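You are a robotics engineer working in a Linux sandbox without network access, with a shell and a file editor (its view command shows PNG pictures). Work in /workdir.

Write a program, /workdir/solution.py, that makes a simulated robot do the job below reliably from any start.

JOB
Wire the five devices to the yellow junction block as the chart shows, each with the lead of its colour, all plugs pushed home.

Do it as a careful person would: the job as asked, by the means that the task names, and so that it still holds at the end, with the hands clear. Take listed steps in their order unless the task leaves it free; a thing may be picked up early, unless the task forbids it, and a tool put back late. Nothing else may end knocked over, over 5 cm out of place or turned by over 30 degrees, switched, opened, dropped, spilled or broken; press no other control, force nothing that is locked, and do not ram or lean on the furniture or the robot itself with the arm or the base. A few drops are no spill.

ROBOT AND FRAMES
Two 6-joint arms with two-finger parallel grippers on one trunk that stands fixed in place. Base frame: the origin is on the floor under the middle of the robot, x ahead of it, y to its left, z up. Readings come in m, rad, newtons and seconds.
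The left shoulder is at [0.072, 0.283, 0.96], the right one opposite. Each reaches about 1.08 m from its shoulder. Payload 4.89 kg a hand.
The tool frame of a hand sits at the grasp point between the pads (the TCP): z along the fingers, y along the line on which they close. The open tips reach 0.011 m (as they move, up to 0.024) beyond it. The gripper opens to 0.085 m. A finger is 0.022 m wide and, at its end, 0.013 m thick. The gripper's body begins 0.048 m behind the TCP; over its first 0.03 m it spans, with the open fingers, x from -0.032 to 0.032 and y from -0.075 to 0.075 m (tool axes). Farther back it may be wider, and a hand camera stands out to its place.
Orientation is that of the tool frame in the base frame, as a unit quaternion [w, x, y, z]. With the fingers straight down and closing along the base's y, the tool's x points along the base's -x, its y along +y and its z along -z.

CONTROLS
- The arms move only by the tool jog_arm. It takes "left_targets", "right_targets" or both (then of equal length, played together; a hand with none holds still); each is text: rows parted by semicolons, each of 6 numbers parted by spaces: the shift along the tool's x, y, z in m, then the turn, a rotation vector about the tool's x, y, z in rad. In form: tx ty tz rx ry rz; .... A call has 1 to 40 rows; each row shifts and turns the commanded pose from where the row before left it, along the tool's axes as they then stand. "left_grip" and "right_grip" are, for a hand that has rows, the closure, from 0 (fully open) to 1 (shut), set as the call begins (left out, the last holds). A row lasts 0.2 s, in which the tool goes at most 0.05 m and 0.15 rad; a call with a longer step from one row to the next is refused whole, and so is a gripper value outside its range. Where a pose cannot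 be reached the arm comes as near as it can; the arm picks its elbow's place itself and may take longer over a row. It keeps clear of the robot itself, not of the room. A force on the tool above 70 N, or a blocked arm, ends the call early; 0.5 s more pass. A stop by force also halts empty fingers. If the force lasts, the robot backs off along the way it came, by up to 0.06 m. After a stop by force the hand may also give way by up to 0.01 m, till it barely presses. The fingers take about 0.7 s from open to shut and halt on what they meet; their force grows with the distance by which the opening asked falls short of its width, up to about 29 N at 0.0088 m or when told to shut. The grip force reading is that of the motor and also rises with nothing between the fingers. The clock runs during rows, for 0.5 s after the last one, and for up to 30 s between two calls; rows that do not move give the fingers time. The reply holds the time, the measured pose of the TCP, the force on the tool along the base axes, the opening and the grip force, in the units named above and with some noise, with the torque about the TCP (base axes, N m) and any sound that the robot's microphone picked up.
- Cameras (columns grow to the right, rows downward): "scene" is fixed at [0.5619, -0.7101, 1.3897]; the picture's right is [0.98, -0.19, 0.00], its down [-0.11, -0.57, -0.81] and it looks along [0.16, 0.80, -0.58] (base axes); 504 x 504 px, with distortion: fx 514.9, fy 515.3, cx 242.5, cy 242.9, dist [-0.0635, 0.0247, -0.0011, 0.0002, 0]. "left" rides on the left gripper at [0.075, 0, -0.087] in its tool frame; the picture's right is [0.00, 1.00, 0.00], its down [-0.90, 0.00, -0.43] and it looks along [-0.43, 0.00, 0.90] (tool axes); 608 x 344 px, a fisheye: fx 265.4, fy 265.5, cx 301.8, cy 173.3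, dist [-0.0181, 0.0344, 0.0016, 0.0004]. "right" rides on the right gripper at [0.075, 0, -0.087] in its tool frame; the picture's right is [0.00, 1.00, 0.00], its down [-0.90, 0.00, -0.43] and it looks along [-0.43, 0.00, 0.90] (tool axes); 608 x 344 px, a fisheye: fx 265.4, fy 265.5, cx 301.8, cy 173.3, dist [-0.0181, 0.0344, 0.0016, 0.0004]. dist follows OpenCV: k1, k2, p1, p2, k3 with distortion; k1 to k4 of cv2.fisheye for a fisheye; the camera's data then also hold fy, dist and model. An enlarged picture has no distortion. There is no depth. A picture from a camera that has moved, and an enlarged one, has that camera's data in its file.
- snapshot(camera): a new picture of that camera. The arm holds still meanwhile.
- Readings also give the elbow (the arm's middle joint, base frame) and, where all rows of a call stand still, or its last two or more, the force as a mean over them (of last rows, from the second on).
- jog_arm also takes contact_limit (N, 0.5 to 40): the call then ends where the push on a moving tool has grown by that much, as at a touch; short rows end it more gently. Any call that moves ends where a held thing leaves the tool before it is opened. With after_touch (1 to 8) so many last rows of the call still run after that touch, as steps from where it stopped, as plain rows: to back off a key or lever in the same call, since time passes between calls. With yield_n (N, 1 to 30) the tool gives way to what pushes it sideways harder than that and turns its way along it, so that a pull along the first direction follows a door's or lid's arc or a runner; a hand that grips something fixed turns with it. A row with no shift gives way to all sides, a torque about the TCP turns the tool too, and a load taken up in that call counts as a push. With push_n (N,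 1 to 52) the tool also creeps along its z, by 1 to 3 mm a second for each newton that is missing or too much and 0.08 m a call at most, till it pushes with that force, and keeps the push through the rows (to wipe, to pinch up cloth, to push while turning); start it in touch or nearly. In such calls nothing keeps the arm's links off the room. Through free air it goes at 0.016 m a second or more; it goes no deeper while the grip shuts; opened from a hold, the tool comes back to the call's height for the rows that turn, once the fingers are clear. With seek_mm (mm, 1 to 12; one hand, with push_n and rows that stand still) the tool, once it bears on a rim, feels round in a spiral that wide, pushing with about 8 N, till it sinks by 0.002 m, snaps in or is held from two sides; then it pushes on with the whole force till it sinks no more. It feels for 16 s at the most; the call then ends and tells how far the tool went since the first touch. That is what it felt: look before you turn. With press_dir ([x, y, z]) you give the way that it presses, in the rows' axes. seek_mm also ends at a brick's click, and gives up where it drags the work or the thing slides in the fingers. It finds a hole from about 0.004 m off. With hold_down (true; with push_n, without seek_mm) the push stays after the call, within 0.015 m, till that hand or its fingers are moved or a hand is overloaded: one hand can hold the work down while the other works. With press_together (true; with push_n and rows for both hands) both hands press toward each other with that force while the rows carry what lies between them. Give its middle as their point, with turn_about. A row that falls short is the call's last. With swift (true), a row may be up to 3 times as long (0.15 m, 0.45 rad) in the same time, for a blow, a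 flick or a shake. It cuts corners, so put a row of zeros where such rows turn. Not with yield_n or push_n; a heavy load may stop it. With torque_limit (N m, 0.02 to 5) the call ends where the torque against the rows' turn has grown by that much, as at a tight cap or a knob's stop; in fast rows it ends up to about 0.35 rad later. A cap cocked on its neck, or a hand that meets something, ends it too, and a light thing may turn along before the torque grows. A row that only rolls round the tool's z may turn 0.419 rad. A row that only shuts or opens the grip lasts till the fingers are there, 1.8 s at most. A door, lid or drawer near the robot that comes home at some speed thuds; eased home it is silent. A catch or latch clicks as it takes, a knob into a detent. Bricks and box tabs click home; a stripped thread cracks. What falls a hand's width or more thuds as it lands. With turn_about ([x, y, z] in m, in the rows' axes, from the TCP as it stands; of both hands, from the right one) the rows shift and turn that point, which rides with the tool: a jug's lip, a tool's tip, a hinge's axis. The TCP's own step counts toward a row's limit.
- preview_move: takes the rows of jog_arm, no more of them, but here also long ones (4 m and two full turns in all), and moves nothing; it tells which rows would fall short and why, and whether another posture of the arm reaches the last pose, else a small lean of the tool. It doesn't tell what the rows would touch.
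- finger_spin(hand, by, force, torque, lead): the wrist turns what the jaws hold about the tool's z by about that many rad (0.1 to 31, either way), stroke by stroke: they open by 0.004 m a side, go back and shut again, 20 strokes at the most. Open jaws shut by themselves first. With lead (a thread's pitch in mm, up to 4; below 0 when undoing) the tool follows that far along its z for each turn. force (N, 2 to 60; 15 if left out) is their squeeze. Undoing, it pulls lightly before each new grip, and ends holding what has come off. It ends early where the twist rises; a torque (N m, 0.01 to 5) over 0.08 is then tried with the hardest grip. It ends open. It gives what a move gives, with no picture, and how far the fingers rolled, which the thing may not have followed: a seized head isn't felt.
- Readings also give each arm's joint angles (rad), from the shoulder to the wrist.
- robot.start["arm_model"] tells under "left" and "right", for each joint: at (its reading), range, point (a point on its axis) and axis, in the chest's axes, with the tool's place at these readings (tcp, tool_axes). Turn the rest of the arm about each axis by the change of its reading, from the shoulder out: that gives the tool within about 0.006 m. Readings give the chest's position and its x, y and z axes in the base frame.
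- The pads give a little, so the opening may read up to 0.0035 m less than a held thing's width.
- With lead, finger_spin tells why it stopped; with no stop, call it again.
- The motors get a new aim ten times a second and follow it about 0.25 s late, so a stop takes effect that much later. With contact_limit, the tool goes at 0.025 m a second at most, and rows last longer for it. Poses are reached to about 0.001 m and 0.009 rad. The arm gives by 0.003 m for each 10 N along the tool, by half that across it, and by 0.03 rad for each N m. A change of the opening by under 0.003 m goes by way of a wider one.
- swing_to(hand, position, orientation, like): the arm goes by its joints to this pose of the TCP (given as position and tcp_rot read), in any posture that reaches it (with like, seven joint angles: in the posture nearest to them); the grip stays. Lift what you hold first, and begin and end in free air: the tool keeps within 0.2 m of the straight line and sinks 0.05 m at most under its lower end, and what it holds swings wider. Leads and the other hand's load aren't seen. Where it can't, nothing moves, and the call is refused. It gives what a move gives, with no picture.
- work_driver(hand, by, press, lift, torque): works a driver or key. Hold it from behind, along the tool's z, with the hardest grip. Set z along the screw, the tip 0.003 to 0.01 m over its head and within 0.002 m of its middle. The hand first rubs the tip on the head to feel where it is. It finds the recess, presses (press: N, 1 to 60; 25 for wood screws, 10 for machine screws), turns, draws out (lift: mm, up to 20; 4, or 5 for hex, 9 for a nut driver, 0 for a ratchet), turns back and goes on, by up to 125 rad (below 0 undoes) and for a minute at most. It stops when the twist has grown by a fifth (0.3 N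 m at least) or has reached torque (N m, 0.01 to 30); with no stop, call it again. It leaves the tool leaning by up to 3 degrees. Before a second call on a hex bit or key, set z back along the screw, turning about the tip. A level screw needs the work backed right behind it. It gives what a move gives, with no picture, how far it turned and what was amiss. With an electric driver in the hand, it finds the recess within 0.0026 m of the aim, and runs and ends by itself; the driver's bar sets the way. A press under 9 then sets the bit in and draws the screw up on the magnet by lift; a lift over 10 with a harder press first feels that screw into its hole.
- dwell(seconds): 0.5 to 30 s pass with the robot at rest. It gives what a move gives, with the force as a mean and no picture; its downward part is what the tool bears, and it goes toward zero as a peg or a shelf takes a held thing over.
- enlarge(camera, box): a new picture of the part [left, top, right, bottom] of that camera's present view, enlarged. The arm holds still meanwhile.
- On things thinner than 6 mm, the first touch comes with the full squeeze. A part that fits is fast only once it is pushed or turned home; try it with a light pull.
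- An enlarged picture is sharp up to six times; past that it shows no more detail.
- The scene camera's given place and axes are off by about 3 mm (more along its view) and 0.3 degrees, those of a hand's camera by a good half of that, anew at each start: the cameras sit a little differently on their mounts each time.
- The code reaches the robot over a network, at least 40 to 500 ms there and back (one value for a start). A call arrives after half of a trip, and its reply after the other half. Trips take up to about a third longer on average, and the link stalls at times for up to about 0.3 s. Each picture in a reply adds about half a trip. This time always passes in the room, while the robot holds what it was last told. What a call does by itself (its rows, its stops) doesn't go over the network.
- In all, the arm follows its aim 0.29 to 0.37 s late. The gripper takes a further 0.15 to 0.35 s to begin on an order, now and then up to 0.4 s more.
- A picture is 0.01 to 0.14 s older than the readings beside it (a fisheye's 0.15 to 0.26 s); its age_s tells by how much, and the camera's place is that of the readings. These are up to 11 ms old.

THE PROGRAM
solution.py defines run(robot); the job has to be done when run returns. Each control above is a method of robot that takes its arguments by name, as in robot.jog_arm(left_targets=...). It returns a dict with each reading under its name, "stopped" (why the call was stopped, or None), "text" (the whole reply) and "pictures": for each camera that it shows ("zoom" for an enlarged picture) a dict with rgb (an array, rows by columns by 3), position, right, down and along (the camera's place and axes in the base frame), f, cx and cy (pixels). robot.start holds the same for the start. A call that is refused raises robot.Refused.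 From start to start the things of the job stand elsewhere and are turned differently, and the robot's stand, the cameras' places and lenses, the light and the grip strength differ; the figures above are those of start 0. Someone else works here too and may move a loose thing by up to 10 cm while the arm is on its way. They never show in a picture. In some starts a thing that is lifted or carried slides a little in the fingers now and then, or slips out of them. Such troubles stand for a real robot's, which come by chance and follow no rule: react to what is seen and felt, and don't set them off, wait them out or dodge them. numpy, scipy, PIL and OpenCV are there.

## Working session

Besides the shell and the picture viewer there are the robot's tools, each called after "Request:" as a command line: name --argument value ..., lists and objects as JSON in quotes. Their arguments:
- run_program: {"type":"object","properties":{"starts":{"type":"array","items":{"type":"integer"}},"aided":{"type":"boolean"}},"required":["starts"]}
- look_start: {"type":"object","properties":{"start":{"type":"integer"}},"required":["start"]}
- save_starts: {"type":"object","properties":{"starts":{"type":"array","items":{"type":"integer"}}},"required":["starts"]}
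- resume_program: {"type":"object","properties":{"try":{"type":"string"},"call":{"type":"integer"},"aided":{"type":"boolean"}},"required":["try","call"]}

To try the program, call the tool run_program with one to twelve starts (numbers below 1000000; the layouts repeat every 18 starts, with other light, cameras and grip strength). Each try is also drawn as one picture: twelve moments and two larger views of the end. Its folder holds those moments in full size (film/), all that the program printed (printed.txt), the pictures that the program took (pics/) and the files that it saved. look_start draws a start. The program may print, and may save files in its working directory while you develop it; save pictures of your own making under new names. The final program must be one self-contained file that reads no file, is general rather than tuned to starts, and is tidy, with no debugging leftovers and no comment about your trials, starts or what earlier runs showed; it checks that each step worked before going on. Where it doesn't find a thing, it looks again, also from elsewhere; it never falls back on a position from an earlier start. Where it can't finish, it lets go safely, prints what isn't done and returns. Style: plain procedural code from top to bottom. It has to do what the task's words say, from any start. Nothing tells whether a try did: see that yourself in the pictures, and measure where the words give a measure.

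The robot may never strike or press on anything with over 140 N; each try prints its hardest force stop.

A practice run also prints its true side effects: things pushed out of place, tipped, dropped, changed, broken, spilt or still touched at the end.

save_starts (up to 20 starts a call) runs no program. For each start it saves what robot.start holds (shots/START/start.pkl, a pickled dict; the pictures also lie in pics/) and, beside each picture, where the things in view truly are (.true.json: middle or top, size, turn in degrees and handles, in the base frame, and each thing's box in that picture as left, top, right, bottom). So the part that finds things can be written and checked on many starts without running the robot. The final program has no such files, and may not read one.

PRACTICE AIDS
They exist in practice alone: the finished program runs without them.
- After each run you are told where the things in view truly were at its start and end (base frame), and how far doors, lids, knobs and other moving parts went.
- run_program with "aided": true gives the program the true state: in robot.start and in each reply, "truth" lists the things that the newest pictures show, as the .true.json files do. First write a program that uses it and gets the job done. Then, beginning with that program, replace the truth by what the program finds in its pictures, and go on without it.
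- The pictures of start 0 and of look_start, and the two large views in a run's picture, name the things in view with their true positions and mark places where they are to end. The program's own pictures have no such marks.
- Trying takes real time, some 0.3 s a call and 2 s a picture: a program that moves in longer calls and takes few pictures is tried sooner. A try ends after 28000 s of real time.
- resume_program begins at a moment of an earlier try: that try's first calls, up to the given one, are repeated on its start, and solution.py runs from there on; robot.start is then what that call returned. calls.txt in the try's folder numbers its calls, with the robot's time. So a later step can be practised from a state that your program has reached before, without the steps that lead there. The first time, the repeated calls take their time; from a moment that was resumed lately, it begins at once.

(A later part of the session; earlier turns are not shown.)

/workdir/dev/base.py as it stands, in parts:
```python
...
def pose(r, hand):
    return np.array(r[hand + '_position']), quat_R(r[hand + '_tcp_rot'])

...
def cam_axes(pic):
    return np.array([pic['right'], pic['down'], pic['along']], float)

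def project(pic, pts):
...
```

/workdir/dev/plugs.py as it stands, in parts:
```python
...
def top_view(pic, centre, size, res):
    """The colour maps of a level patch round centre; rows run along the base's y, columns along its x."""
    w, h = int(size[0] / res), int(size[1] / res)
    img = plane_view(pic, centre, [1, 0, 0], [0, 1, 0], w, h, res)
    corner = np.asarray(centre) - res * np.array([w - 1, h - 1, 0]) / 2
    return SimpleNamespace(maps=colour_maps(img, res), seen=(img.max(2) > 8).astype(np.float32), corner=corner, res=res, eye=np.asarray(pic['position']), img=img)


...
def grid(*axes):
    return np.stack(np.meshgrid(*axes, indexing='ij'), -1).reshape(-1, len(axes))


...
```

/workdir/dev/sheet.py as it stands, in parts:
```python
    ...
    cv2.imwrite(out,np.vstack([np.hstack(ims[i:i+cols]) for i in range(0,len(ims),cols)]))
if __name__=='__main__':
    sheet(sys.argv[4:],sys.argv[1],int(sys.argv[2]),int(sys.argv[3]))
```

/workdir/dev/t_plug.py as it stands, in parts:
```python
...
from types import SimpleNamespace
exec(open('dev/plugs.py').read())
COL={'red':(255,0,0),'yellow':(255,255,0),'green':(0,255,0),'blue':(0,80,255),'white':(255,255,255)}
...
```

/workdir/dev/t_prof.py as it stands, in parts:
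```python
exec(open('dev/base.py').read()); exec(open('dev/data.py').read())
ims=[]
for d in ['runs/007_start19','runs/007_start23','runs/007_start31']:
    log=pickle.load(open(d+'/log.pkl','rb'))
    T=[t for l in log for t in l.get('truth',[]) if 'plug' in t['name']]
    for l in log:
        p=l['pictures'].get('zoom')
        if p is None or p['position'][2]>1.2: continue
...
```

View /workdir/pics/b.png

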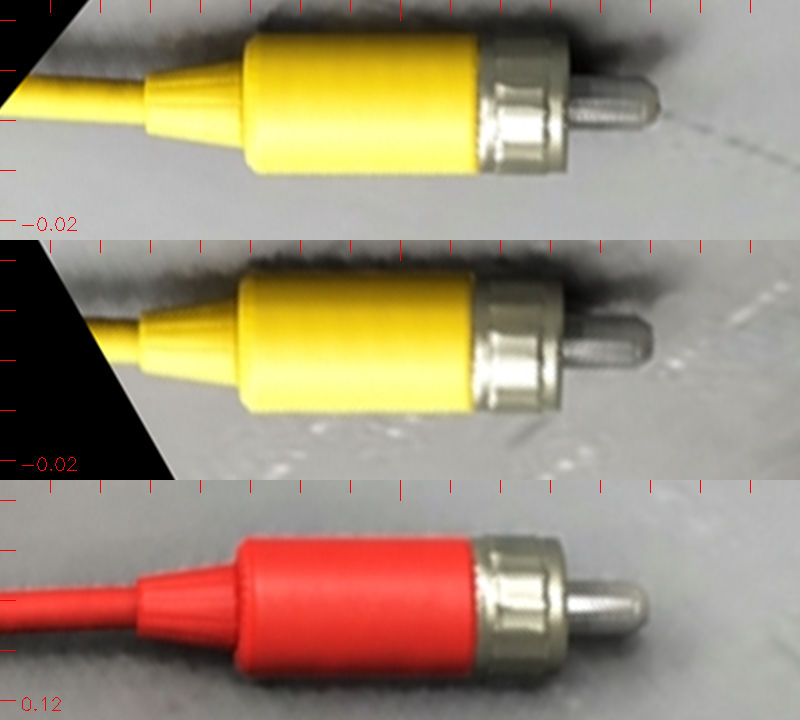

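```bash
cd /workdir; cat > dev/held.py <<'E'
def edge_layers(img, blur):
    """How clearly an edge runs across each of eight directions at each pixel (0 to 1)."""
    tone = cv2.GaussianBlur(np.sqrt(img.astype(np.float32) + 10), (0, 0), blur)
    gx, gy = cv2.Sobel(tone, cv2.CV_32F, 1, 0) * blur, cv2.Sobel(tone, cv2.CV_32F, 0, 1) * blur
    across = np.array([np.linalg.norm(gx * np.cos(a) + gy * np.sin(a), axis=2) for a in np.arange(8) * np.pi / 8])
    clear = np.maximum(across - 1.5 * np.roll(across, 4, axis=0), 0)
    return clear / (clear + 4)


def plug_outline(centre, axis, eye):
    """Points on the edges that a plug shows to an eye behind it, and the way each edge runs."""
    sight = (eye - centre) / np.linalg.norm(eye - centre)
    side = np.cross(axis, sight) / np.linalg.norm(np.cross(axis, sight))
    top = np.cross(side, axis)
    points, ways = [], []
    for along, radius, first, last, count in ((-15.5, 6.8, 80, 280, 16), (-14.7, 7, -70, 70, 12), (7, 7, -65, 65, 18), (9.3, 6.8, -55, 55, 6),
                                              (15.8, 6.8, -60, 60, 10)):
        angle = np.radians(np.linspace(first, last, count))[:, None]
        points.append(along * axis + radius * (np.cos(angle) * top + np.sin(angle) * side))
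        ways.append(np.cos(angle) * side - np.sin(angle) * top)
    for (t0, r0), (t1, r1), count in (((-26, 3), (-17, 4.3), 6), ((-12, 7), (5, 7), 3), ((-31, 2), (-28.5, 2), 2)):
        share = np.linspace(0, 1, count)[:, None]
        for sign in (-1, 1):
            way = (t1 - t0) * axis + sign * (r1 - r0) * side
            points.append(t0 * axis + sign * r0 * side + share * way)
            ways.append(np.tile(way / np.linalg.norm(way), (count, 1)))
    return np.vstack(points) / 1000, np.vstack(ways)


def outline_scores(pic, layers, centres, axis):
    points, ways = plug_outline(centres.mean(0), axis, pic['position'])
    run = project(pic, centres.mean(0) + points + 0.001 * ways) - project(pic, centres.mean(0) + points)
    bins = np.round(np.arctan2(run[:, 0], -run[:, 1]) * 8 / np.pi).astype(int) % 8
    spots = project(pic, centres[:, None] + points).astype(np.float32)
    return sum(cv2.remap(layers[k], spots[:, bins == k], None, cv2.INTER_LINEAR).sum(1) for k in set(bins)) / len(points)


def fit_outline(pic, centre, axis, side, reach):
    """Where a plug is that shows from behind near centre: its centre, its axis and how well its edges fit."""
    up = np.cross(axis, side)
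    frame = np.array([axis, side, up])
    millimetre = 0.001 * pic['f'] / np.linalg.norm(centre - pic['position'])

    def best_round(layers, middle, shifts, pitches):
        offsets = middle[:3] + grid(*shifts)
        found = []
        for pitch in middle[3] + pitches:
            scores = outline_scores(pic, layers, centre + offsets @ frame, np.cos(pitch) * axis + np.sin(pitch) * up)
            found.append((scores.max(), np.r_[offsets[np.argmax(scores)], pitch]))
        return sorted(found, key=lambda fit: -fit[0])

    rough = best_round(edge_layers(pic['rgb'], 0.45 * millimetre), np.zeros(4), [np.arange(-r, r + 1e-6, 0.0008) for r in reach[:3]],
                       np.arange(-reach[3], reach[3] + 1e-6, 0.05))
    layers = edge_layers(pic['rgb'], 0.2 * millimetre)
    steps = np.arange(-4, 5) * 0.0003
    score, best = max((best_round(layers, fit, [steps, steps[2:7], steps], np.arange(-2, 3) * 0.0125)[0] for _, fit in rough[:4]), key=lambda fit: fit[0])
    return centre + best[:3] @ frame, np.cos(best[3]) * axis + np.sin(best[3]) * up, score
E
cat > dev/t_held.py <<'E'
exec(open('dev/base.py').read())
from scipy import ndimage
from types import SimpleNamespace
exec(open('dev/plugs.py').read()); exec(open('dev/held.py').read())
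import sys
ims=[]
def overlay(pic,c,ax,txt):
    im=pic['rgb'][:,:,::-1].copy()
    for u in project(pic,c+plug_outline(c,ax,pic['position'])[0]): cv2.circle(im,(int(round(u[0])),int(round(u[1]))),3,(255,0,255),-1)
    cv2.putText(im,txt,(5,30),0,1,(0,0,255),2)
    return cv2.resize(im,None,fx=0.5,fy=0.5,interpolation=cv2.INTER_AREA)
if __name__=='__main__':
  for d in ['runs/008_start8','runs/008_start0']:
    log=pickle.load(open(d+'/log.pkl','rb')); last=None; out=[]
    for k,l in enumerate(log):
        if 'left_position' in l: last=l
        pic=l['pictures'].get('zoom')
        if pic is None: continue
        R=cam_axes(pic)
        h=min(('left','right'),key=lambda h:np.linalg.norm(np.array(last[h+'_position'])-pic['position']))
        p,Rt=pose(last,h)
        c=p+Rt[:,2]*0.0205; side=Rt[:,1]; ax=np.cross(side,[0,0,1]); ax/=np.linalg.norm(ax)
        T=[t for t in l['truth'] if 'plug' in t['name']]
        if not T: continue
        t=min(T,key=lambda t:np.linalg.norm(t['centre']-c))
        if np.linalg.norm(p-pic['position'])>0.117 or abs(np.linalg.norm(p-pic['position'])-0.1149)>0.002 or np.linalg.norm(t['centre']-c)>0.012: continue
        t0=time.time()
        cc,a,s=fit_outline(pic,c+0.003*ax,ax,side,(0.008,0.0032,0.008,0.35))
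        e=np.array([ax,side,[0,0,1]])@(cc-t['centre'])*1000
        out.append('%3d %s %s e %4.1f %4.1f %4.1f p %4.1f/%d s %.2f'%(k,h[0],t['name'][0],*e,np.degrees(np.arcsin(a[2])),t['tilt'],s))
        ims.append(overlay(pic,cc,a,str(k)))
    for i in range(0,len(out),3): print(' | '.join(out[i:i+3]))
    print(time.time()-t0)
  sel=ims[::len(ims)//12][:12]
  cv2.imwrite('pics/b.png',np.vstack([np.hstack(sel[:6]),np.hstack(sel[6:])]))
E
python3 dev/t_held.py
```

```text
  9 r b e  2.3 -1.8 -3.6 p  1.4/90 s 0.52 |  13 r b e  3.9 -1.6 -3.1 p  1.4/90 s 0.50 |  24 r b e  0.0 -1.4 -2.5 p  0.7/90 s 0.54
 28 r b e  0.4 -1.1 -2.9 p  1.4/90 s 0.51 |  39 l w e  0.8 -2.5 -2.1 p  2.1/90 s 0.51 |  43 l w e -0.5 -1.4 -2.7 p  0.7/90 s 0.49
 54 l w e  0.9 -2.1 -1.8 p  2.9/90 s 0.53 |  69 l r e -0.0 -1.3 -0.7 p  1.4/90 s 0.42 |  73 l r e  7.5 -1.1 -8.0 p  5.0/90 s 0.34
 84 l r e -0.2 -1.2 -3.7 p  0.7/90 s 0.52 |  88 l r e -0.7 -2.7 -3.4 p  2.1/90 s 0.52 | 116 r y e  6.6 -1.6 -5.0 p  2.9/90 s 0.52
131 r y e  3.8 -1.7 -2.9 p  2.1/90 s 0.40 | 135 r y e  1.4 -2.9 -3.5 p  1.4/90 s 0.52
0.8287062644958496
  9 r b e  5.3 -0.3 -5.9 p  2.9/89 s 0.50 |  13 r b e  6.4  0.3 -5.8 p  2.9/89 s 0.52 |  24 r b e  4.1  0.6 -5.0 p  1.4/90 s 0.51
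 28 r b e  4.2 -1.1 -3.7 p  2.9/90 s 0.49 |  39 l w e  3.3  0.9 -5.1 p  2.1/90 s 0.46 |  43 l w e  1.9  1.1 -4.1 p  1.4/90 s 0.43
 54 l w e -0.3  0.2 -1.8 p -0.0/90 s 0.54 |  58 l w e  0.8  0.7 -2.5 p -0.0/90 s 0.53 |  69 l r e  1.8  1.8 -4.4 p  1.4/90 s 0.51
 73 l r e  4.4  0.4 -4.4 p  3.6/90 s 0.53 |  84 l r e -5.3 -3.0  0.5 p -3.6/90 s 0.25 |  99 l g e  2.5 -1.2 -4.1 p  1.4/90 s 0.43
103 l g e  3.4  0.2 -5.5 p  2.1/90 s 0.44 | 114 l g e  1.5  2.1 -5.4 p  0.7/90 s 0.48 | 118 l g e  2.5  1.0 -5.0 p  0.7/90 s 0.50
129 r y e  1.8  0.3 -4.2 p  0.7/90 s 0.57 | 133 r y e  3.3  0.3 -2.6 p -0.0/89 s 0.50 | 144 r y e  1.3 -1.2 -3.2 p  0.7/90 s 0.54
148 r y e  2.1  0.1 -3.5 p  0.7/90 s 0.49
0.7464437484741211
```

View /workdir/pics/b.png

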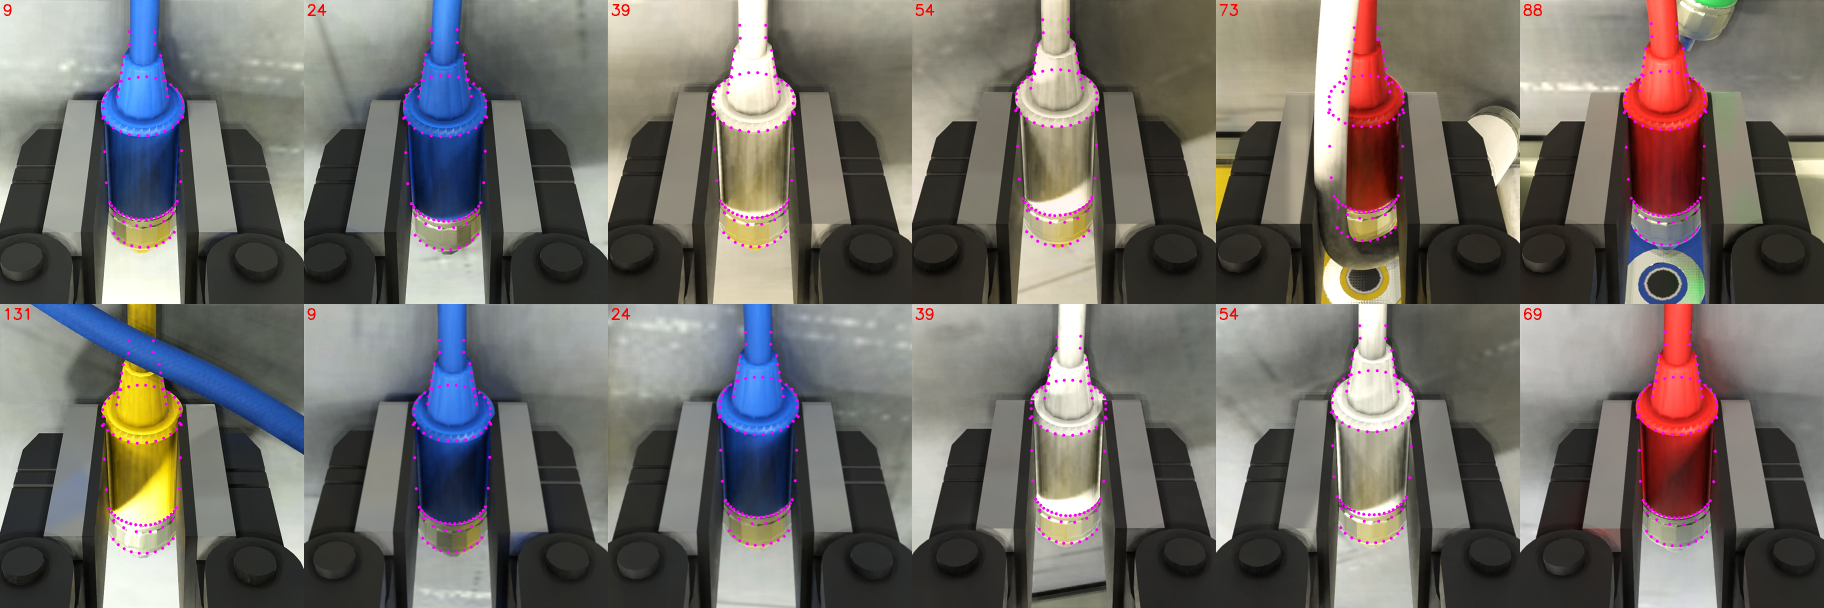

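```bash
cd /workdir; cat > dev/t_held2.py <<'E'
exec(open('dev/base.py').read())
from scipy import ndimage
from types import SimpleNamespace
exec(open('dev/plugs.py').read())
src=open('dev/held.py').read()
import re
a=src.index("for along, radius, first"); b=src.index("        angle = np.radians")
src=src[:a]+"for along, radius, first, last, count in ARCS:\n"+src[b:]
a=src.index("for (t0, r0), (t1, r1), count in"); b=src.index("        share = np")
src=src[:a]+"for t0, r0, t1, r1, count in LINES:\n"+src[b:]
exec(src)
ARCS=[[-15.2,6.8,75,145,8],[-15.2,6.8,215,285,8],[-14.7,6.9,-65,65,12],[7,6.9,-60,60,18],[9.3,6.8,-55,55,6],[15.8,6.8,-60,60,10]]
LINES=[[-25.5,3,-17,4.3,6],[-31,1.9,-28.5,1.9,2]]
D=[]
for d in ['runs/008_start8','runs/008_start0','runs/009_start8']:
    log=pickle.load(open(d+'/log.pkl','rb')); last=None
    for k,l in enumerate(log):
        if 'left_position' in l: last=l
        pic=l['pictures'].get('zoom')
        if pic is None: continue
        h=min(('left','right'),key=lambda h:np.linalg.norm(np.array(last[h+'_position'])-pic['position']))
        p,Rt=pose(last,h)
        c=p+Rt[:,2]*0.0205; side=Rt[:,1]; ax=np.cross(side,[0,0,1]); ax/=np.linalg.norm(ax)
        T=[t for t in l['truth'] if 'plug' in t['name']]
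        if not T: continue
        t=min(T,key=lambda t:np.linalg.norm(t['centre']-c))
        if abs(np.linalg.norm(p-pic['position'])-0.1149)>0.002 or np.linalg.norm(t['centre']-c)>0.012: continue
        cc,a,s=fit_outline(pic,c+0.003*ax,ax,side,(0.008,0.0032,0.008,0.35))
        if s<0.42: continue
        mm=0.001*pic['f']/np.linalg.norm(c-pic['position'])
        D.append(dict(pic=pic,c=cc,a=a,ax=ax,side=side,true=np.array(t['centre']),L=edge_layers(pic['rgb'],0.2*mm),cam=d[-1]+h[0]))
def report():
    E=np.array([np.r_[np.array([x['ax'],x['side'],[0,0,1]])@(x['c']-x['true'])*1000,np.degrees(np.arcsin(x['a'][2]))] for x in D])
    for cam in sorted({x['cam'] for x in D}):
        m=np.array([x['cam']==cam for x in D]); print(cam,m.sum(),E[m].mean(0).round(1),E[m].std(0).round(1),end=' | ')
    print()
report()
def refit(x,fix):
    pic=x['pic']; ray=x['c']-pic['position']; dist=np.linalg.norm(ray); ray/=dist
    c=x['c'].copy()
    if fix: c=pic['position']+ray*np.linalg.norm(x['true']-pic['position'])
    n=np.cross(ray,x['side']); st=np.arange(-6,7)*0.0001
    C=c+grid(np.zeros(1) if fix else np.arange(-12,13)*0.0004,st[3:10],st)@np.array([ray,x['side'],n]); best=(0,)
    for p in ([0.0] if fix else np.arange(-8,9)*0.008):
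        a=np.cos(p)*x['ax']+np.sin(p)*np.array([0,0,1.0]); s=outline_scores(pic,x['L'],C,a)
        if s.max()>best[0]: best=(s.max(),C[s.argmax()],a)
    x['s'],x['c'],x['a']=best
def total(): return np.mean([outline_scores(x['pic'],x['L'],x['c'][None],x['a'])[0] for x in D])
for it in range(3):
    for x in D: refit(x,True)
    for rows,idx in [(ARCS[:2],(0,1)),([ARCS[2]],(0,1)),([ARCS[3]],(0,1)),([ARCS[4]],(0,1)),([ARCS[5]],(0,1)),([LINES[0]],(1,3)),([LINES[1]],(1,3))]:
        base=[rows[0][i] for i in idx]; best=(0,)
        for u in np.arange(-3,4)*0.15:
            for v in np.arange(-3,4)*0.08:
                for r in rows: r[idx[0]]=base[0]+u; r[idx[1]]=base[1]+v
                s=total()
                if s>best[0]: best=(s,u,v)
        for r in rows: r[idx[0]]=round(float(base[0]+best[1]),2); r[idx[1]]=round(float(base[1]+best[2]),2)
    print(round(total(),3),ARCS,LINES)
for x in D: refit(x,False)
report()
E
time python3 dev/t_held2.py
```

```text
0l 10 [ 0.8  0.7 -3.1  0.8] [1.5 0.9 1.4 0.8] | 0r 8 [ 1.7 -0.1 -2.8  0.5] [0.9 0.5 0.7 0.5] | 8l 10 [-0.2 -1.7 -2.8  3.5] [2.2 0.6 2.3 4. ] | 8r 11 [ 2.5 -1.9 -3.6  2.9] [3.4 0.5 2.7 3.7] | 
0.534 [[-14.75, 6.88, 75, 145, 8], [-14.75, 6.88, 215, 285, 8], [-14.7, 6.82, -65, 65, 12], [6.85, 6.9, -60, 60, 18], [9.75, 6.56, -55, 55, 6], [16.1, 6.72, -60, 60, 10]] [[-25.5, 3.0, -17, 4.14, 6], [-31, 2.05, -28.5, 2.06, 2]]
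0.545 [[-14.75, 6.88, 75, 145, 8], [-14.75, 6.88, 215, 285, 8], [-14.55, 6.74, -65, 65, 12], [6.85, 6.82, -60, 60, 18], [10.2, 6.64, -55, 55, 6], [16.25, 6.64, -60, 60, 10]] [[-25.5, 3.0, -17, 4.14, 6], [-31, 2.05, -28.5, 2.06, 2]]
0.55 [[-14.75, 6.88, 75, 145, 8], [-14.75, 6.88, 215, 285, 8], [-14.55, 6.74, -65, 65, 12], [6.85, 6.82, -60, 60, 18], [10.2, 6.64, -55, 55, 6], [16.4, 6.64, -60, 60, 10]] [[-25.5, 3.0, -17, 4.14, 6], [-31, 2.05, -28.5, 2.06, 2]]
0l 10 [-0.7  0.7 -1.9 -0.3] [0.9 0.9 1.1 0.4] | 0r 8 [ 0.2 -0.1 -1.5 -0.2] [1.  0.6 0.6 0.7] | 8l 10 [-3.1 -1.7 -0.4  0.1] [1.  0.5 1.  0.4] | 8r 11 [-0.7 -1.7 -0.9  0.3] [0.5 0.5 1.  0.6] | 
real	1m14.281s
user	1m6.767s
sys	0m1.452s
```

```bash
cd /workdir; python3 - <<'E'
s=open('dev/held.py').read()
a=s.index("    for along, radius, first"); b=s.index("        angle = np.radians")
s=s[:a]+"    for along, radius, first, last, count in PLUG_ARCS:\n"+s[b:]
a=s.index("    for (t0, r0), (t1, r1), count in"); b=s.index("        share = np")
s=s[:a]+"    for t0, r0, t1, r1, count in PLUG_FLANKS:\n"+s[b:]
s='''# The edges of a plug, in mm from its middle: arcs (place, radius, from and to which angle, points) and flanks (place and radius twice, points).
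PLUG_ARCS = ((-14.75, 6.9, 75, 145, 8), (-14.75, 6.9, 215, 285, 8), (-14.55, 6.75, -65, 65, 12), (6.85, 6.8, -60, 60, 18),
             (10.2, 6.65, -55, 55, 8), (16.3, 6.65, -60, 60, 12))
PLUG_FLANKS = ((-25.5, 3.0, -17, 4.15, 6), (-31, 2.05, -28.5, 2.05, 2))


'''+s
s=s.replace("for _, fit in rough[:4])","for _, fit in rough[:6])")
open('dev/held.py','w').write(s)
s=open('dev/t_held.py').read()
s=s.replace("'runs/008_start0']","'runs/009_start8','runs/008_start0']").replace("range(0,len(out),3): print(' | '.join(out[i:i+3]))","range(0,len(out),4): print(' | '.join(out[i:i+4]))")
open('dev/t_held.py','w').write(s)
E
python3 dev/t_held.py
```

```text
  9 r b e -0.9 -1.8 -1.0 p -0.0/90 s 0.61 |  13 r b e  0.8 -1.6 -0.5 p -0.0/90 s 0.55 |  24 r b e -1.4 -1.4 -1.4 p -0.0/90 s 0.64 |  28 r b e -0.5 -1.1 -2.3 p  0.7/90 s 0.60
 39 l w e -0.6 -2.5 -1.8 p -0.7/90 s 0.57 |  43 l w e -2.6 -1.4 -1.2 p -0.7/90 s 0.53 |  54 l w e -1.6 -1.8 -0.1 p -0.0/90 s 0.57 |  69 l r e -2.0 -1.3  0.8 p  0.7/90 s 0.48
 73 l r e  0.3 -1.6 -2.5 p  2.1/90 s 0.40 |  84 l r e -2.3 -0.9 -1.9 p -0.0/90 s 0.62 |  88 l r e -3.8 -2.7 -0.8 p  0.7/90 s 0.63 | 116 r y e  0.9 -1.3 -0.7 p  0.7/90 s 0.53
131 r y e -0.8 -1.4  0.6 p -0.7/90 s 0.41 | 135 r y e -0.5 -2.9 -1.8 p  0.7/90 s 0.56
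0.8602077960968018
  9 l g e -3.4 -1.1 -0.2 p -0.7/90 s 0.45 |  15 l g e -2.5 -1.3 -1.9 p  2.1/91 s 0.50 |  26 l g e -2.6 -1.9 -2.0 p -0.0/90 s 0.59 |  32 l g e -2.5 -1.7 -1.7 p  2.1/90 s 0.57
 43 r y e  7.8 -2.7 -7.4 p 10.0/90 s 0.54 |  49 r y e -0.9 -1.5 -2.5 p  0.7/90 s 0.52 |  60 r y e -1.2 -1.9 -1.4 p -0.0/90 s 0.57 |  66 r y e -0.4 -1.6 -1.5 p  2.1/90 s 0.58
0.9078099727630615
  9 r b e  0.1  0.0 -1.8 p -0.0/89 s 0.61 |  13 r b e  1.2  0.3 -1.7 p -0.0/89 s 0.60 |  24 r b e  1.3  0.3 -2.8 p -0.0/90 s 0.60 |  28 r b e  1.8 -0.8 -1.6 p  1.4/90 s 0.56
 39 l w e -1.8  0.9 -1.1 p -0.7/90 s 0.47 |  43 l w e -1.1  1.1 -1.6 p -0.0/90 s 0.45 |  54 l w e -1.2  0.2 -0.9 p -0.0/90 s 0.59 |  58 l w e -0.6  0.7 -1.1 p -0.0/90 s 0.59
 69 l r e -1.6  1.6 -1.6 p -0.7/90 s 0.60 |  73 l r e  0.1  0.4 -0.9 p  0.7/90 s 0.62 |  84 l r e -4.3 -2.7 -1.0 p -5.7/90 s 0.28 |  99 l g e -1.0 -1.5 -1.4 p -0.7/90 s 0.51
103 l g e  0.5  0.2 -3.1 p -0.0/90 s 0.50 | 114 l g e -1.8  1.9 -2.6 p -1.4/90 s 0.56 | 118 l g e  0.5  1.0 -3.3 p -0.7/90 s 0.56 | 129 r y e -0.5  0.3 -2.2 p -0.7/90 s 0.62
133 r y e  1.1  0.3 -0.7 p -0.0/89 s 0.56 | 144 r y e -0.5 -1.1 -1.7 p -0.7/90 s 0.59 | 148 r y e -0.5  0.1 -1.4 p -1.4/90 s 0.50
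0.8412480354309082
```

```bash
cd /workdir; cat dev/t_sock.py | head -30; python3 - <<'E'
import pickle,numpy as np
np.set_printoptions(precision=3,suppress=True,linewidth=200)
for s in (0,3,7,11,14):
    x=pickle.load(open(f'/workdir/shots/{s}/start.pkl','rb'))
    print(s,x['chest position'],np.array(x['chest axes'])[0],x['left_position'],x['right_position'],x['left_tcp_rot'],x['right_tcp_rot'],x['pictures']['scene']['position'])
print(x.keys()); print({k:v for k,v in x['pictures']['left'].items() if k!='rgb'})
print(x.get('arm_model',{}).get('left'))
E
```

```text
exec(open('dev/base.py').read()); exec(open('dev/sock.py').read())
import glob
S=[]
for d in sorted(glob.glob('runs/007_*')):
    log=pickle.load(open(d+'/log.pkl','rb'))
    pics=[p for l in log for p in l['pictures'].values()]
    c=np.array(open(d+'/printed.txt').readline().split('[')[1].split(']')[0].split(),float)
    for k in (2,8):
        t=time.time(); mid,yaw,m=find_row(pics[k],c)
        S.append((m-mid)@leftward(yaw))
        print(d[-7:],mid,'%.1f'%np.degrees(yaw),np.round(1000*S[-1],1),np.round(1000*(m[[0,-1],2]-mid[2]),1),'%.2f'%(time.time()-t))
print(np.mean(S,0),np.std(S,0))
0 [-0.0004, -0.0, 0.9601] [1. 0. 0.] [0.6357, 0.3368, 0.9994] [0.534, -0.1712, 1.0704] [0.0, 0.0, 1.0, 0.0] [0.0, 0.0, 1.0, 0.0] [ 0.562 -0.71   1.39 ]
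3 [0.0009, -0.0001, 0.96] [1. 0. 0.] [0.539, 0.1515, 1.0172] [0.6341, -0.3502, 1.0591] [0.0, 0.0, 1.0, 0.0] [-0.001, 0.001, 1.0, 0.0] [0.551 0.382 1.636]
7 [-0.0005, -0.0002, 0.9602] [1. 0. 0.] [0.6377, 0.208, 1.0114] [0.6636, -0.3295, 1.1043] [0.0, 0.0, 1.0, 0.0] [0.0, 0.0, 1.0, -0.001] [ 0.272 -0.612  1.363]
11 [-0.0007, -0.0002, 0.96] [1. 0. 0.] [0.5556, 0.2356, 1.0115] [0.5577, -0.304, 1.1053] [0.0, 0.0, 1.0, 0.0] [0.001, 0.0, 1.0, 0.0] [0.646 0.7   1.469]
14 [0.0002, 0.0001, 0.9592] [1. 0. 0.] [0.6543, 0.211, 1.013] [0.6543, -0.3567, 1.0219] [0.0, 0.0, 1.0, 0.001] [0.001, 0.0, 1.0, -0.001] [0.729 0.675 1.373]
dict_keys(['stopped', 'text', 'time', 'left_position', 'left_tcp_rot', 'left_force', 'left_moment', 'left_width', 'left_finger_force', 'left_joint angles', 'left_elbow', 'right_position', 'right_tcp_rot', 'right_force', 'right_moment', 'right_width', 'right_finger_force', 'right_joint angles', 'right_elbow', 'chest position', 'chest axes', 'pictures'])
{'position': array([0.58 , 0.211, 1.1  ]), 'right': array([ 0.002,  1.   , -0.001]), 'down': array([ 0.902, -0.001,  0.432]), 'along': array([ 0.432, -0.002, -0.902]), 'f': 265.4, 'cx': 301.8, 'cy': 173.3, 'fy': 265.5, 'dist': array([-0.018,  0.034,  0.002,  0.   ]), 'model': 'fisheye', 'age_s': 0.193}
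None
```

```bash
cd /workdir; mkdir -p src; cat > src/10_head.py <<'E'
"""Wire the five devices to the yellow junction block, each with the lead of its colour.

The hand cameras find the row of sockets and the leads on the mat. The leads are first laid apart, so that no plug
ends up under a lead that is already connected, and are then plugged in from the inside outward.
"""
from types import SimpleNamespace

import cv2
import numpy as np
from scipy import ndimage
from scipy.spatial.transform import Rotation

# The wiring chart: each lead joins one port of the block and one device.
CHART = {'red': ('port 1', 'light barrier'), 'yellow': ('port 2', 'air sensor'), 'green': ('port 3', 'stop valve'),
         'white': ('port 4', 'buzzer'), 'blue': ('port 5', 'beacon')}
HUES = {'red': (0, 24), 'yellow': (55, 22), 'green': (132, 38), 'blue': (218, 28)}  # degrees: middle, half width

# The parts, in m. A plug's lengths count from its middle.
PORT_PITCH = 0.04
SOCKET_HEIGHT = 0.045
PLUG_RADIUS = 0.0068
COLLAR_END = 0.016
PIN_END = 0.0255
LEAD_REACH = 0.23  # how far apart a lead's plugs may lie without pulling at each other

# The edges of a plug in mm: arcs (place, radius, from and to which angle, points) and flanks (place and radius twice, points).
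PLUG_ARCS = ((-14.75, 6.9, 75, 145, 8), (-14.75, 6.9, 215, 285, 8), (-14.55, 6.75, -65, 65, 12),
             (6.85, 6.8, -60, 60, 18), (10.2, 6.65, -55, 55, 8), (16.3, 6.65, -60, 60, 12))
PLUG_FLANKS = ((-25.5, 3.0, -17, 4.15, 6), (-31, 2.05, -28.5, 2.05, 2))

# The robot.
SIDE = {'left': 1, 'right': -1}
ARM_ROOT = np.array([0.06, 0.42, 0.96])  # where the left arm turns
ARM_REACH = 0.92  # from there to the wrist
WRIST_LENGTH = 0.2
TIP_DEPTH = 0.026  # the lowest corner of the leaning fingers lies so far under the TCP
PAD_DEPTH = 0.0205  # a plug is held so far beyond the TCP
LEAN = 0.25  # the fingers lean forward, which keeps the gripper's body away from the devices
GRIP_PLUG, GRIP_CABLE, GRIP_SHUT = 0.71, 0.84, 1.0
GENTLE = 5.0  # N; a seated plug takes about twice as much to pull out

UP = np.array([0.0, 0.0, 1.0])


E
cat > src/20_geom.py <<'E'
# ---------------------------------------------------------------- geometry

def heading(yaw):
    return np.array([np.cos(yaw), np.sin(yaw), 0.0])


def leftward(yaw):
    return np.array([-np.sin(yaw), np.cos(yaw), 0.0])


def unit(vector):
    return vector / np.linalg.norm(vector)


def wrap(angle):
    return (angle + np.pi) % (2 * np.pi) - np.pi


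def grid(*axes):
    return np.stack(np.meshgrid(*axes, indexing='ij'), -1).reshape(-1, len(axes))


def turned(vector):
    return Rotation.from_rotvec(vector).as_matrix()


def tool_axes(yaw, lean):
    """The fingers point down and lean toward the given heading; the camera is behind them."""
    return turned(yaw * UP) @ turned([0, -lean, 0]) @ np.diag([-1.0, 1.0, -1.0])


def tool_pose(reply, hand):
    w, x, y, z = reply[hand + '_tcp_rot']
    return np.array(reply[hand + '_position']), Rotation.from_quat([x, y, z, w]).as_matrix()


def reach_left(hand, pose):
    """How much farther the arm could stretch at this pose."""
    position, axes = pose
    return ARM_REACH - np.linalg.norm(position - WRIST_LENGTH * axes[:, 2] - ARM_ROOT * [1, SIDE[hand], 1])


def within_reach(hand, pose):
    """The pose, moved toward the arm's own side as far as it takes to reach it."""
    position, axes = pose
    for _ in range(40):
        if reach_left(hand, (position, axes)) > 0:
            break
        position = position + [-0.002, 0.01 * SIDE[hand], 0]
    return position, axes


def camera_axes(pic):
    return np.array([pic['right'], pic['down'], pic['along']], float)


def project(pic, points):
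    """Pixels of points in a hand camera's picture, fisheye or enlarged."""
    x, y, z = np.moveaxis((np.asarray(points, float) - pic['position']) @ camera_axes(pic).T, -1, 0)
    if pic.get('model') == 'fisheye':
        radius = np.hypot(x, y) + 1e-12
        angle = np.arctan2(radius, z)
        scale = angle * np.polyval([*pic['dist'][::-1], 1], angle ** 2) / radius
    else:
        scale = 1 / np.maximum(z, 1e-6)
    return np.stack([pic['cx'] + pic['f'] * x * scale, pic['cy'] + pic.get('fy', pic['f']) * y * scale], -1)


def sight_line(pic, pixel):
    lens = np.array([[pic['f'], 0, pic['cx']], [0, pic['fy'], pic['cy']], [0, 0, 1.0]])
    x, y = cv2.fisheye.undistortPoints(np.array([[pixel]], float), lens, np.asarray(pic['dist'], float)).ravel()
    return np.asarray(pic['position']), unit(np.array([x, y, 1.0]) @ camera_axes(pic))


def crossing(lines):
    """The point nearest to some lines (start, direction), and how far the worst of them misses it."""
    across = [np.eye(3) - np.outer(way, way) for _, way in lines]
    point = np.linalg.lstsq(sum(across), sum(m @ start for m, (start, _) in zip(across, lines)), rcond=None)[0]
    return point, max(np.linalg.norm(m @ (point - start)) for m, (start, _) in zip(across, lines))


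def plane_view(pic, centre, right, down, size, res):
    """What the picture shows of a flat patch round centre, seen square on at res m a pixel."""
    columns, rows = int(size[0] / res), int(size[1] / res)
    j, i = np.meshgrid(np.arange(columns) - (columns - 1) / 2, np.arange(rows) - (rows - 1) / 2)
    pixels = project(pic, centre + res * (j[..., None] * right + i[..., None] * down)).astype(np.float32)
    return cv2.remap(pic['rgb'], pixels, None, cv2.INTER_CUBIC)


E
cat > src/30_sockets.py <<'E'
# ---------------------------------------------------------------- seeing the sockets

def block_line(pic):
    """The line of sight to the largest yellow thing in the picture."""
    yellow = cv2.inRange(cv2.cvtColor(pic['rgb'], cv2.COLOR_RGB2HSV), (20, 120, 60), (36, 255, 255))
    count, _, stats, middles = cv2.connectedComponentsWithStats(cv2.morphologyEx(yellow, cv2.MORPH_OPEN, np.ones((3, 3))))
    if count < 2 or stats[1:, cv2.CC_STAT_AREA].max() < 200:
        return None
    return sight_line(pic, middles[1 + np.argmax(stats[1:, cv2.CC_STAT_AREA])])


def socket_marks(pic, centre, yaw, size, res):
    """Dark holes in bright rings on an upright patch round centre, as (place, clearness), the clearest first."""
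    grey = cv2.GaussianBlur(plane_view(pic, centre, -leftward(yaw), -UP, size, res).mean(2), (0, 0), 0.0008 / res)
    ring = np.sort([ndimage.shift(grey, 0.0065 / res * heading(angle)[:2], order=1, mode='nearest')
                    for angle in np.arange(12) * np.pi / 6], axis=0)
    score = (ring[:3].mean(0) - cv2.GaussianBlur(grey, (0, 0), 0.0012 / res)) / (ring[6] + 30)
    marks, near = [], int(0.003 / res)
    for i, j in zip(*np.nonzero((score == ndimage.maximum_filter(score, int(0.01 / res))) & (score > 0.08))):
        top, left = max(i - near, 0), max(j - near, 0)
        peak = np.maximum(score[top:i + near + 1, left:j + near + 1] - score[i, j] / 2, 0)
        down, right = res * (ndimage.center_of_mass(peak) + np.array([top, left]) - (np.array(score.shape) - 1) / 2)
        marks.append((centre - right * leftward(yaw) - down * UP, score[i, j]))
    return sorted(marks, key=lambda mark: -mark[1])


def find_ports(pic, block):
    """The middle of the block's five evenly spaced ports, and the way the plugs go in."""
    eye = pic['position']
    marks = socket_marks(pic, block - [0.03, 0, 0], 0.0, (0.7, 0.08), 0.0005)
    slopes = np.array([(mark - eye) / (eye[2] - mark[2]) for mark, _ in marks])
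    rows = []
    for first in slopes:
        for last in slopes[slopes[:, 1] < first[1]]:
            drop = 4 * PORT_PITCH / np.linalg.norm(first - last)
            middle, yaw = eye + drop * (first + last) / 2, np.arctan2(last[0] - first[0], first[1] - last[1])
            along, off = (eye + drop * slopes - middle) @ leftward(yaw), (eye + drop * slopes - middle) @ heading(yaw)
            miss = max(np.hypot(along - k * PORT_PITCH, off).min() for k in (-1, 0, 1))
            if np.linalg.norm(middle - block) < 0.07 and abs(yaw) < 0.5 and miss < 0.003:
                rows.append((np.sum(np.abs(off) < 0.003 + 0.02 * np.abs(along)) - 100 * miss, middle, yaw))
    return max(rows, key=lambda row: row[0])[1:] if rows else None


def housing_colour(pic, socket, yaw):
    face = plane_view(pic, socket - 0.008 * UP, -leftward(yaw), -UP, (0.04, 0.024), 0.001)
    return np.median(np.hstack([face[:, :8], face[:, -8:]]).reshape(-1, 3), axis=0) + 1


def find_sockets(pic, block):
    """All ten sockets by name, and the way the plugs go in."""
    ports = find_ports(pic, block)
    if ports is None:
        return None
    middle, yaw = ports
    marks = [mark for mark, score in socket_marks(pic, middle, yaw, (0.7, 0.02), 0.0004)[:10] if score > 0.17]
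    if len(marks) < 10:
        return None

    # All sockets are at one height and in one upright plane.
    eye = pic['position']
    marks = np.array([eye + (mark - eye) * (middle[2] - eye[2]) / (mark[2] - eye[2]) for mark in marks])
    along = (marks - middle) @ leftward(yaw)
    slope, shift = np.polyfit(along, (marks - middle) @ heading(yaw), 1)
    middle, yaw = middle + shift * heading(yaw), yaw - slope
    places = [middle + s * leftward(yaw) for s in sorted(along, reverse=True)]
    ports = [place for place in places if np.linalg.norm(place - middle) < 2.5 * PORT_PITCH]
    devices = [(housing_colour(pic, place, yaw), place) for place in places if np.linalg.norm(place - middle) >= 2.5 * PORT_PITCH]
    if len(ports) != 5:
        return None

    # The light barrier's housing is blue; the others run from black to white.
    devices.sort(key=lambda device: device[0][2] / device[0][0])
    sockets = {'light barrier': devices.pop()[1]}
    devices.sort(key=lambda device: device[0].sum())
    LOG('housings', [int(d[0].mean()) for d in devices])  # DEV
    sockets.update(zip(('beacon', 'air sensor', 'stop valve', 'buzzer'), (place for _, place in devices)))
    sockets.update(('port %d' % (k + 1), place) for k, place in enumerate(ports))
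    return sockets, yaw


E
cat > dev/t_sock2.py <<'E'
import glob,pickle,time
for f in sorted(glob.glob('src/[123]0*.py')): exec(open(f).read())
np.set_printoptions(precision=1,suppress=True,linewidth=200)
def LOG(*a): print(a[1],end=' ')
NOM={'light barrier':.285,'stop valve':.215,'buzzer':.145,'port 1':.08,'port 2':.04,'port 3':0,'port 4':-.04,'port 5':-.08,'beacon':-.145,'air sensor':-.215}
for d in sorted(glob.glob('runs/007_*')):
    log=pickle.load(open(d+'/log.pkl','rb'))
    pics=[p for l in log for p in l['pictures'].values()]
    c,miss=crossing([block_line(p) for p in pics[:2]])
    mid = np.array([0.84 + 0.05 * round((c[0] - 0.873) / 0.05), -0.035 + 0.05 * round((c[1] + 0.035) / 0.05), 0.785])
    for k in (2,8):
        S,yaw=find_sockets(pics[k],c)
        E=np.array([S[n]-mid-[0,s,0] for n,s in NOM.items()])*1000
        print(E.mean(0),np.abs(E-E.mean(0)).max(0),'%.2f'%np.degrees(yaw),end=' | ')
    print('%.1f'%(miss*1000))
E
python3 dev/t_sock2.py
```

```text
[39, 91, 166, 235] [-0.2  0.7 -2.5] [0.5 1.1 0. ] 0.11 | [19, 50, 89, 137] [-1.3 -0.3  1.6] [1.3 1.7 0. ] 0.29 | 1.9
[40, 103, 182, 247] [-0.5  0.6 -2.6] [0.  0.5 0. ] -0.01 | [34, 83, 146, 215] [-1.3 -1.3 -0.9] [0.4 0.6 0. ] 0.09 | 0.3
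[53, 124, 200, 255] [-0.8  0.8 -1. ] [1.3 0.5 0. ] -0.29 | [27, 68, 119, 178] [ 1.2 -1.5 -0.6] [1.3 1.4 0. ] -0.29 | 2.6
[27, 66, 119, 171] [-0.9  0.8 -0.4] [0.6 1.2 0. ] -0.14 | [26, 60, 114, 172] [-1.2 -3.4  2.2] [1.5 0.5 0. ] 0.34 | 2.0
[21, 58, 104, 155] [ 2.4 -0.9 -0.2] [0.4 0.5 0. ] -0.09 | [22, 57, 97, 162] [ 1.4 -3.2 -2.8] [0.  0.4 0. ] -0.00 | 0.0
[26, 65, 124, 180] [ 1.6  1.8 -1.2] [0.8 0.3 0. ] 0.18 | [20, 54, 99, 151] [ 0.4 -1.7 -1.5] [0.5 0.5 0. ] 0.11 | 1.6
[37, 89, 158, 230] [-0.9 -2.2 -0.3] [1.7 1.6 0. ] -0.38 | [31, 75, 128, 191] [-0.2  0.3 -1. ] [0.2 0.4 0. ] -0.04 | 0.8
[28, 70, 131, 186] [ 0.7  0.4 -1.5] [0.8 0.9 0. ] -0.17 | [28, 71, 122, 186] [ 3.  -1.3 -1.2] [0.2 0.3 0. ] 0.04 | 0.2
[30, 78, 137, 195] [-2.2  0.7 -1.2] [3.  1.6 0. ] 0.68 | [25, 62, 107, 171] [0.5 1.4 0.5] [1.5 0.7 0. ] 0.33 | 0.9
[33, 76, 137, 198] [ 0.3 -0.4 -1.6] [0.3 1.  0. ] -0.07 | [25, 61, 103, 163] [ 0.9  1.6 -0.1] [1.3 2.4 0. ] -0.28 | 0.5
[37, 89, 153, 219] [-0.6 -1.6  2.2] [2.  1.5 0. ] 0.45 | [24, 58, 113, 170] [0.5 0.  0.7] [0.7 0.3 0. ] -0.17 | 0.1
[30, 71, 128, 184] [ 1.2  1.8 -2.7] [0.  0.2 0. ] -0.01 | [30, 70, 128, 180] [-2.5  1.5 -3. ] [1.1 0.9 0. ] 0.24 | 1.3
```

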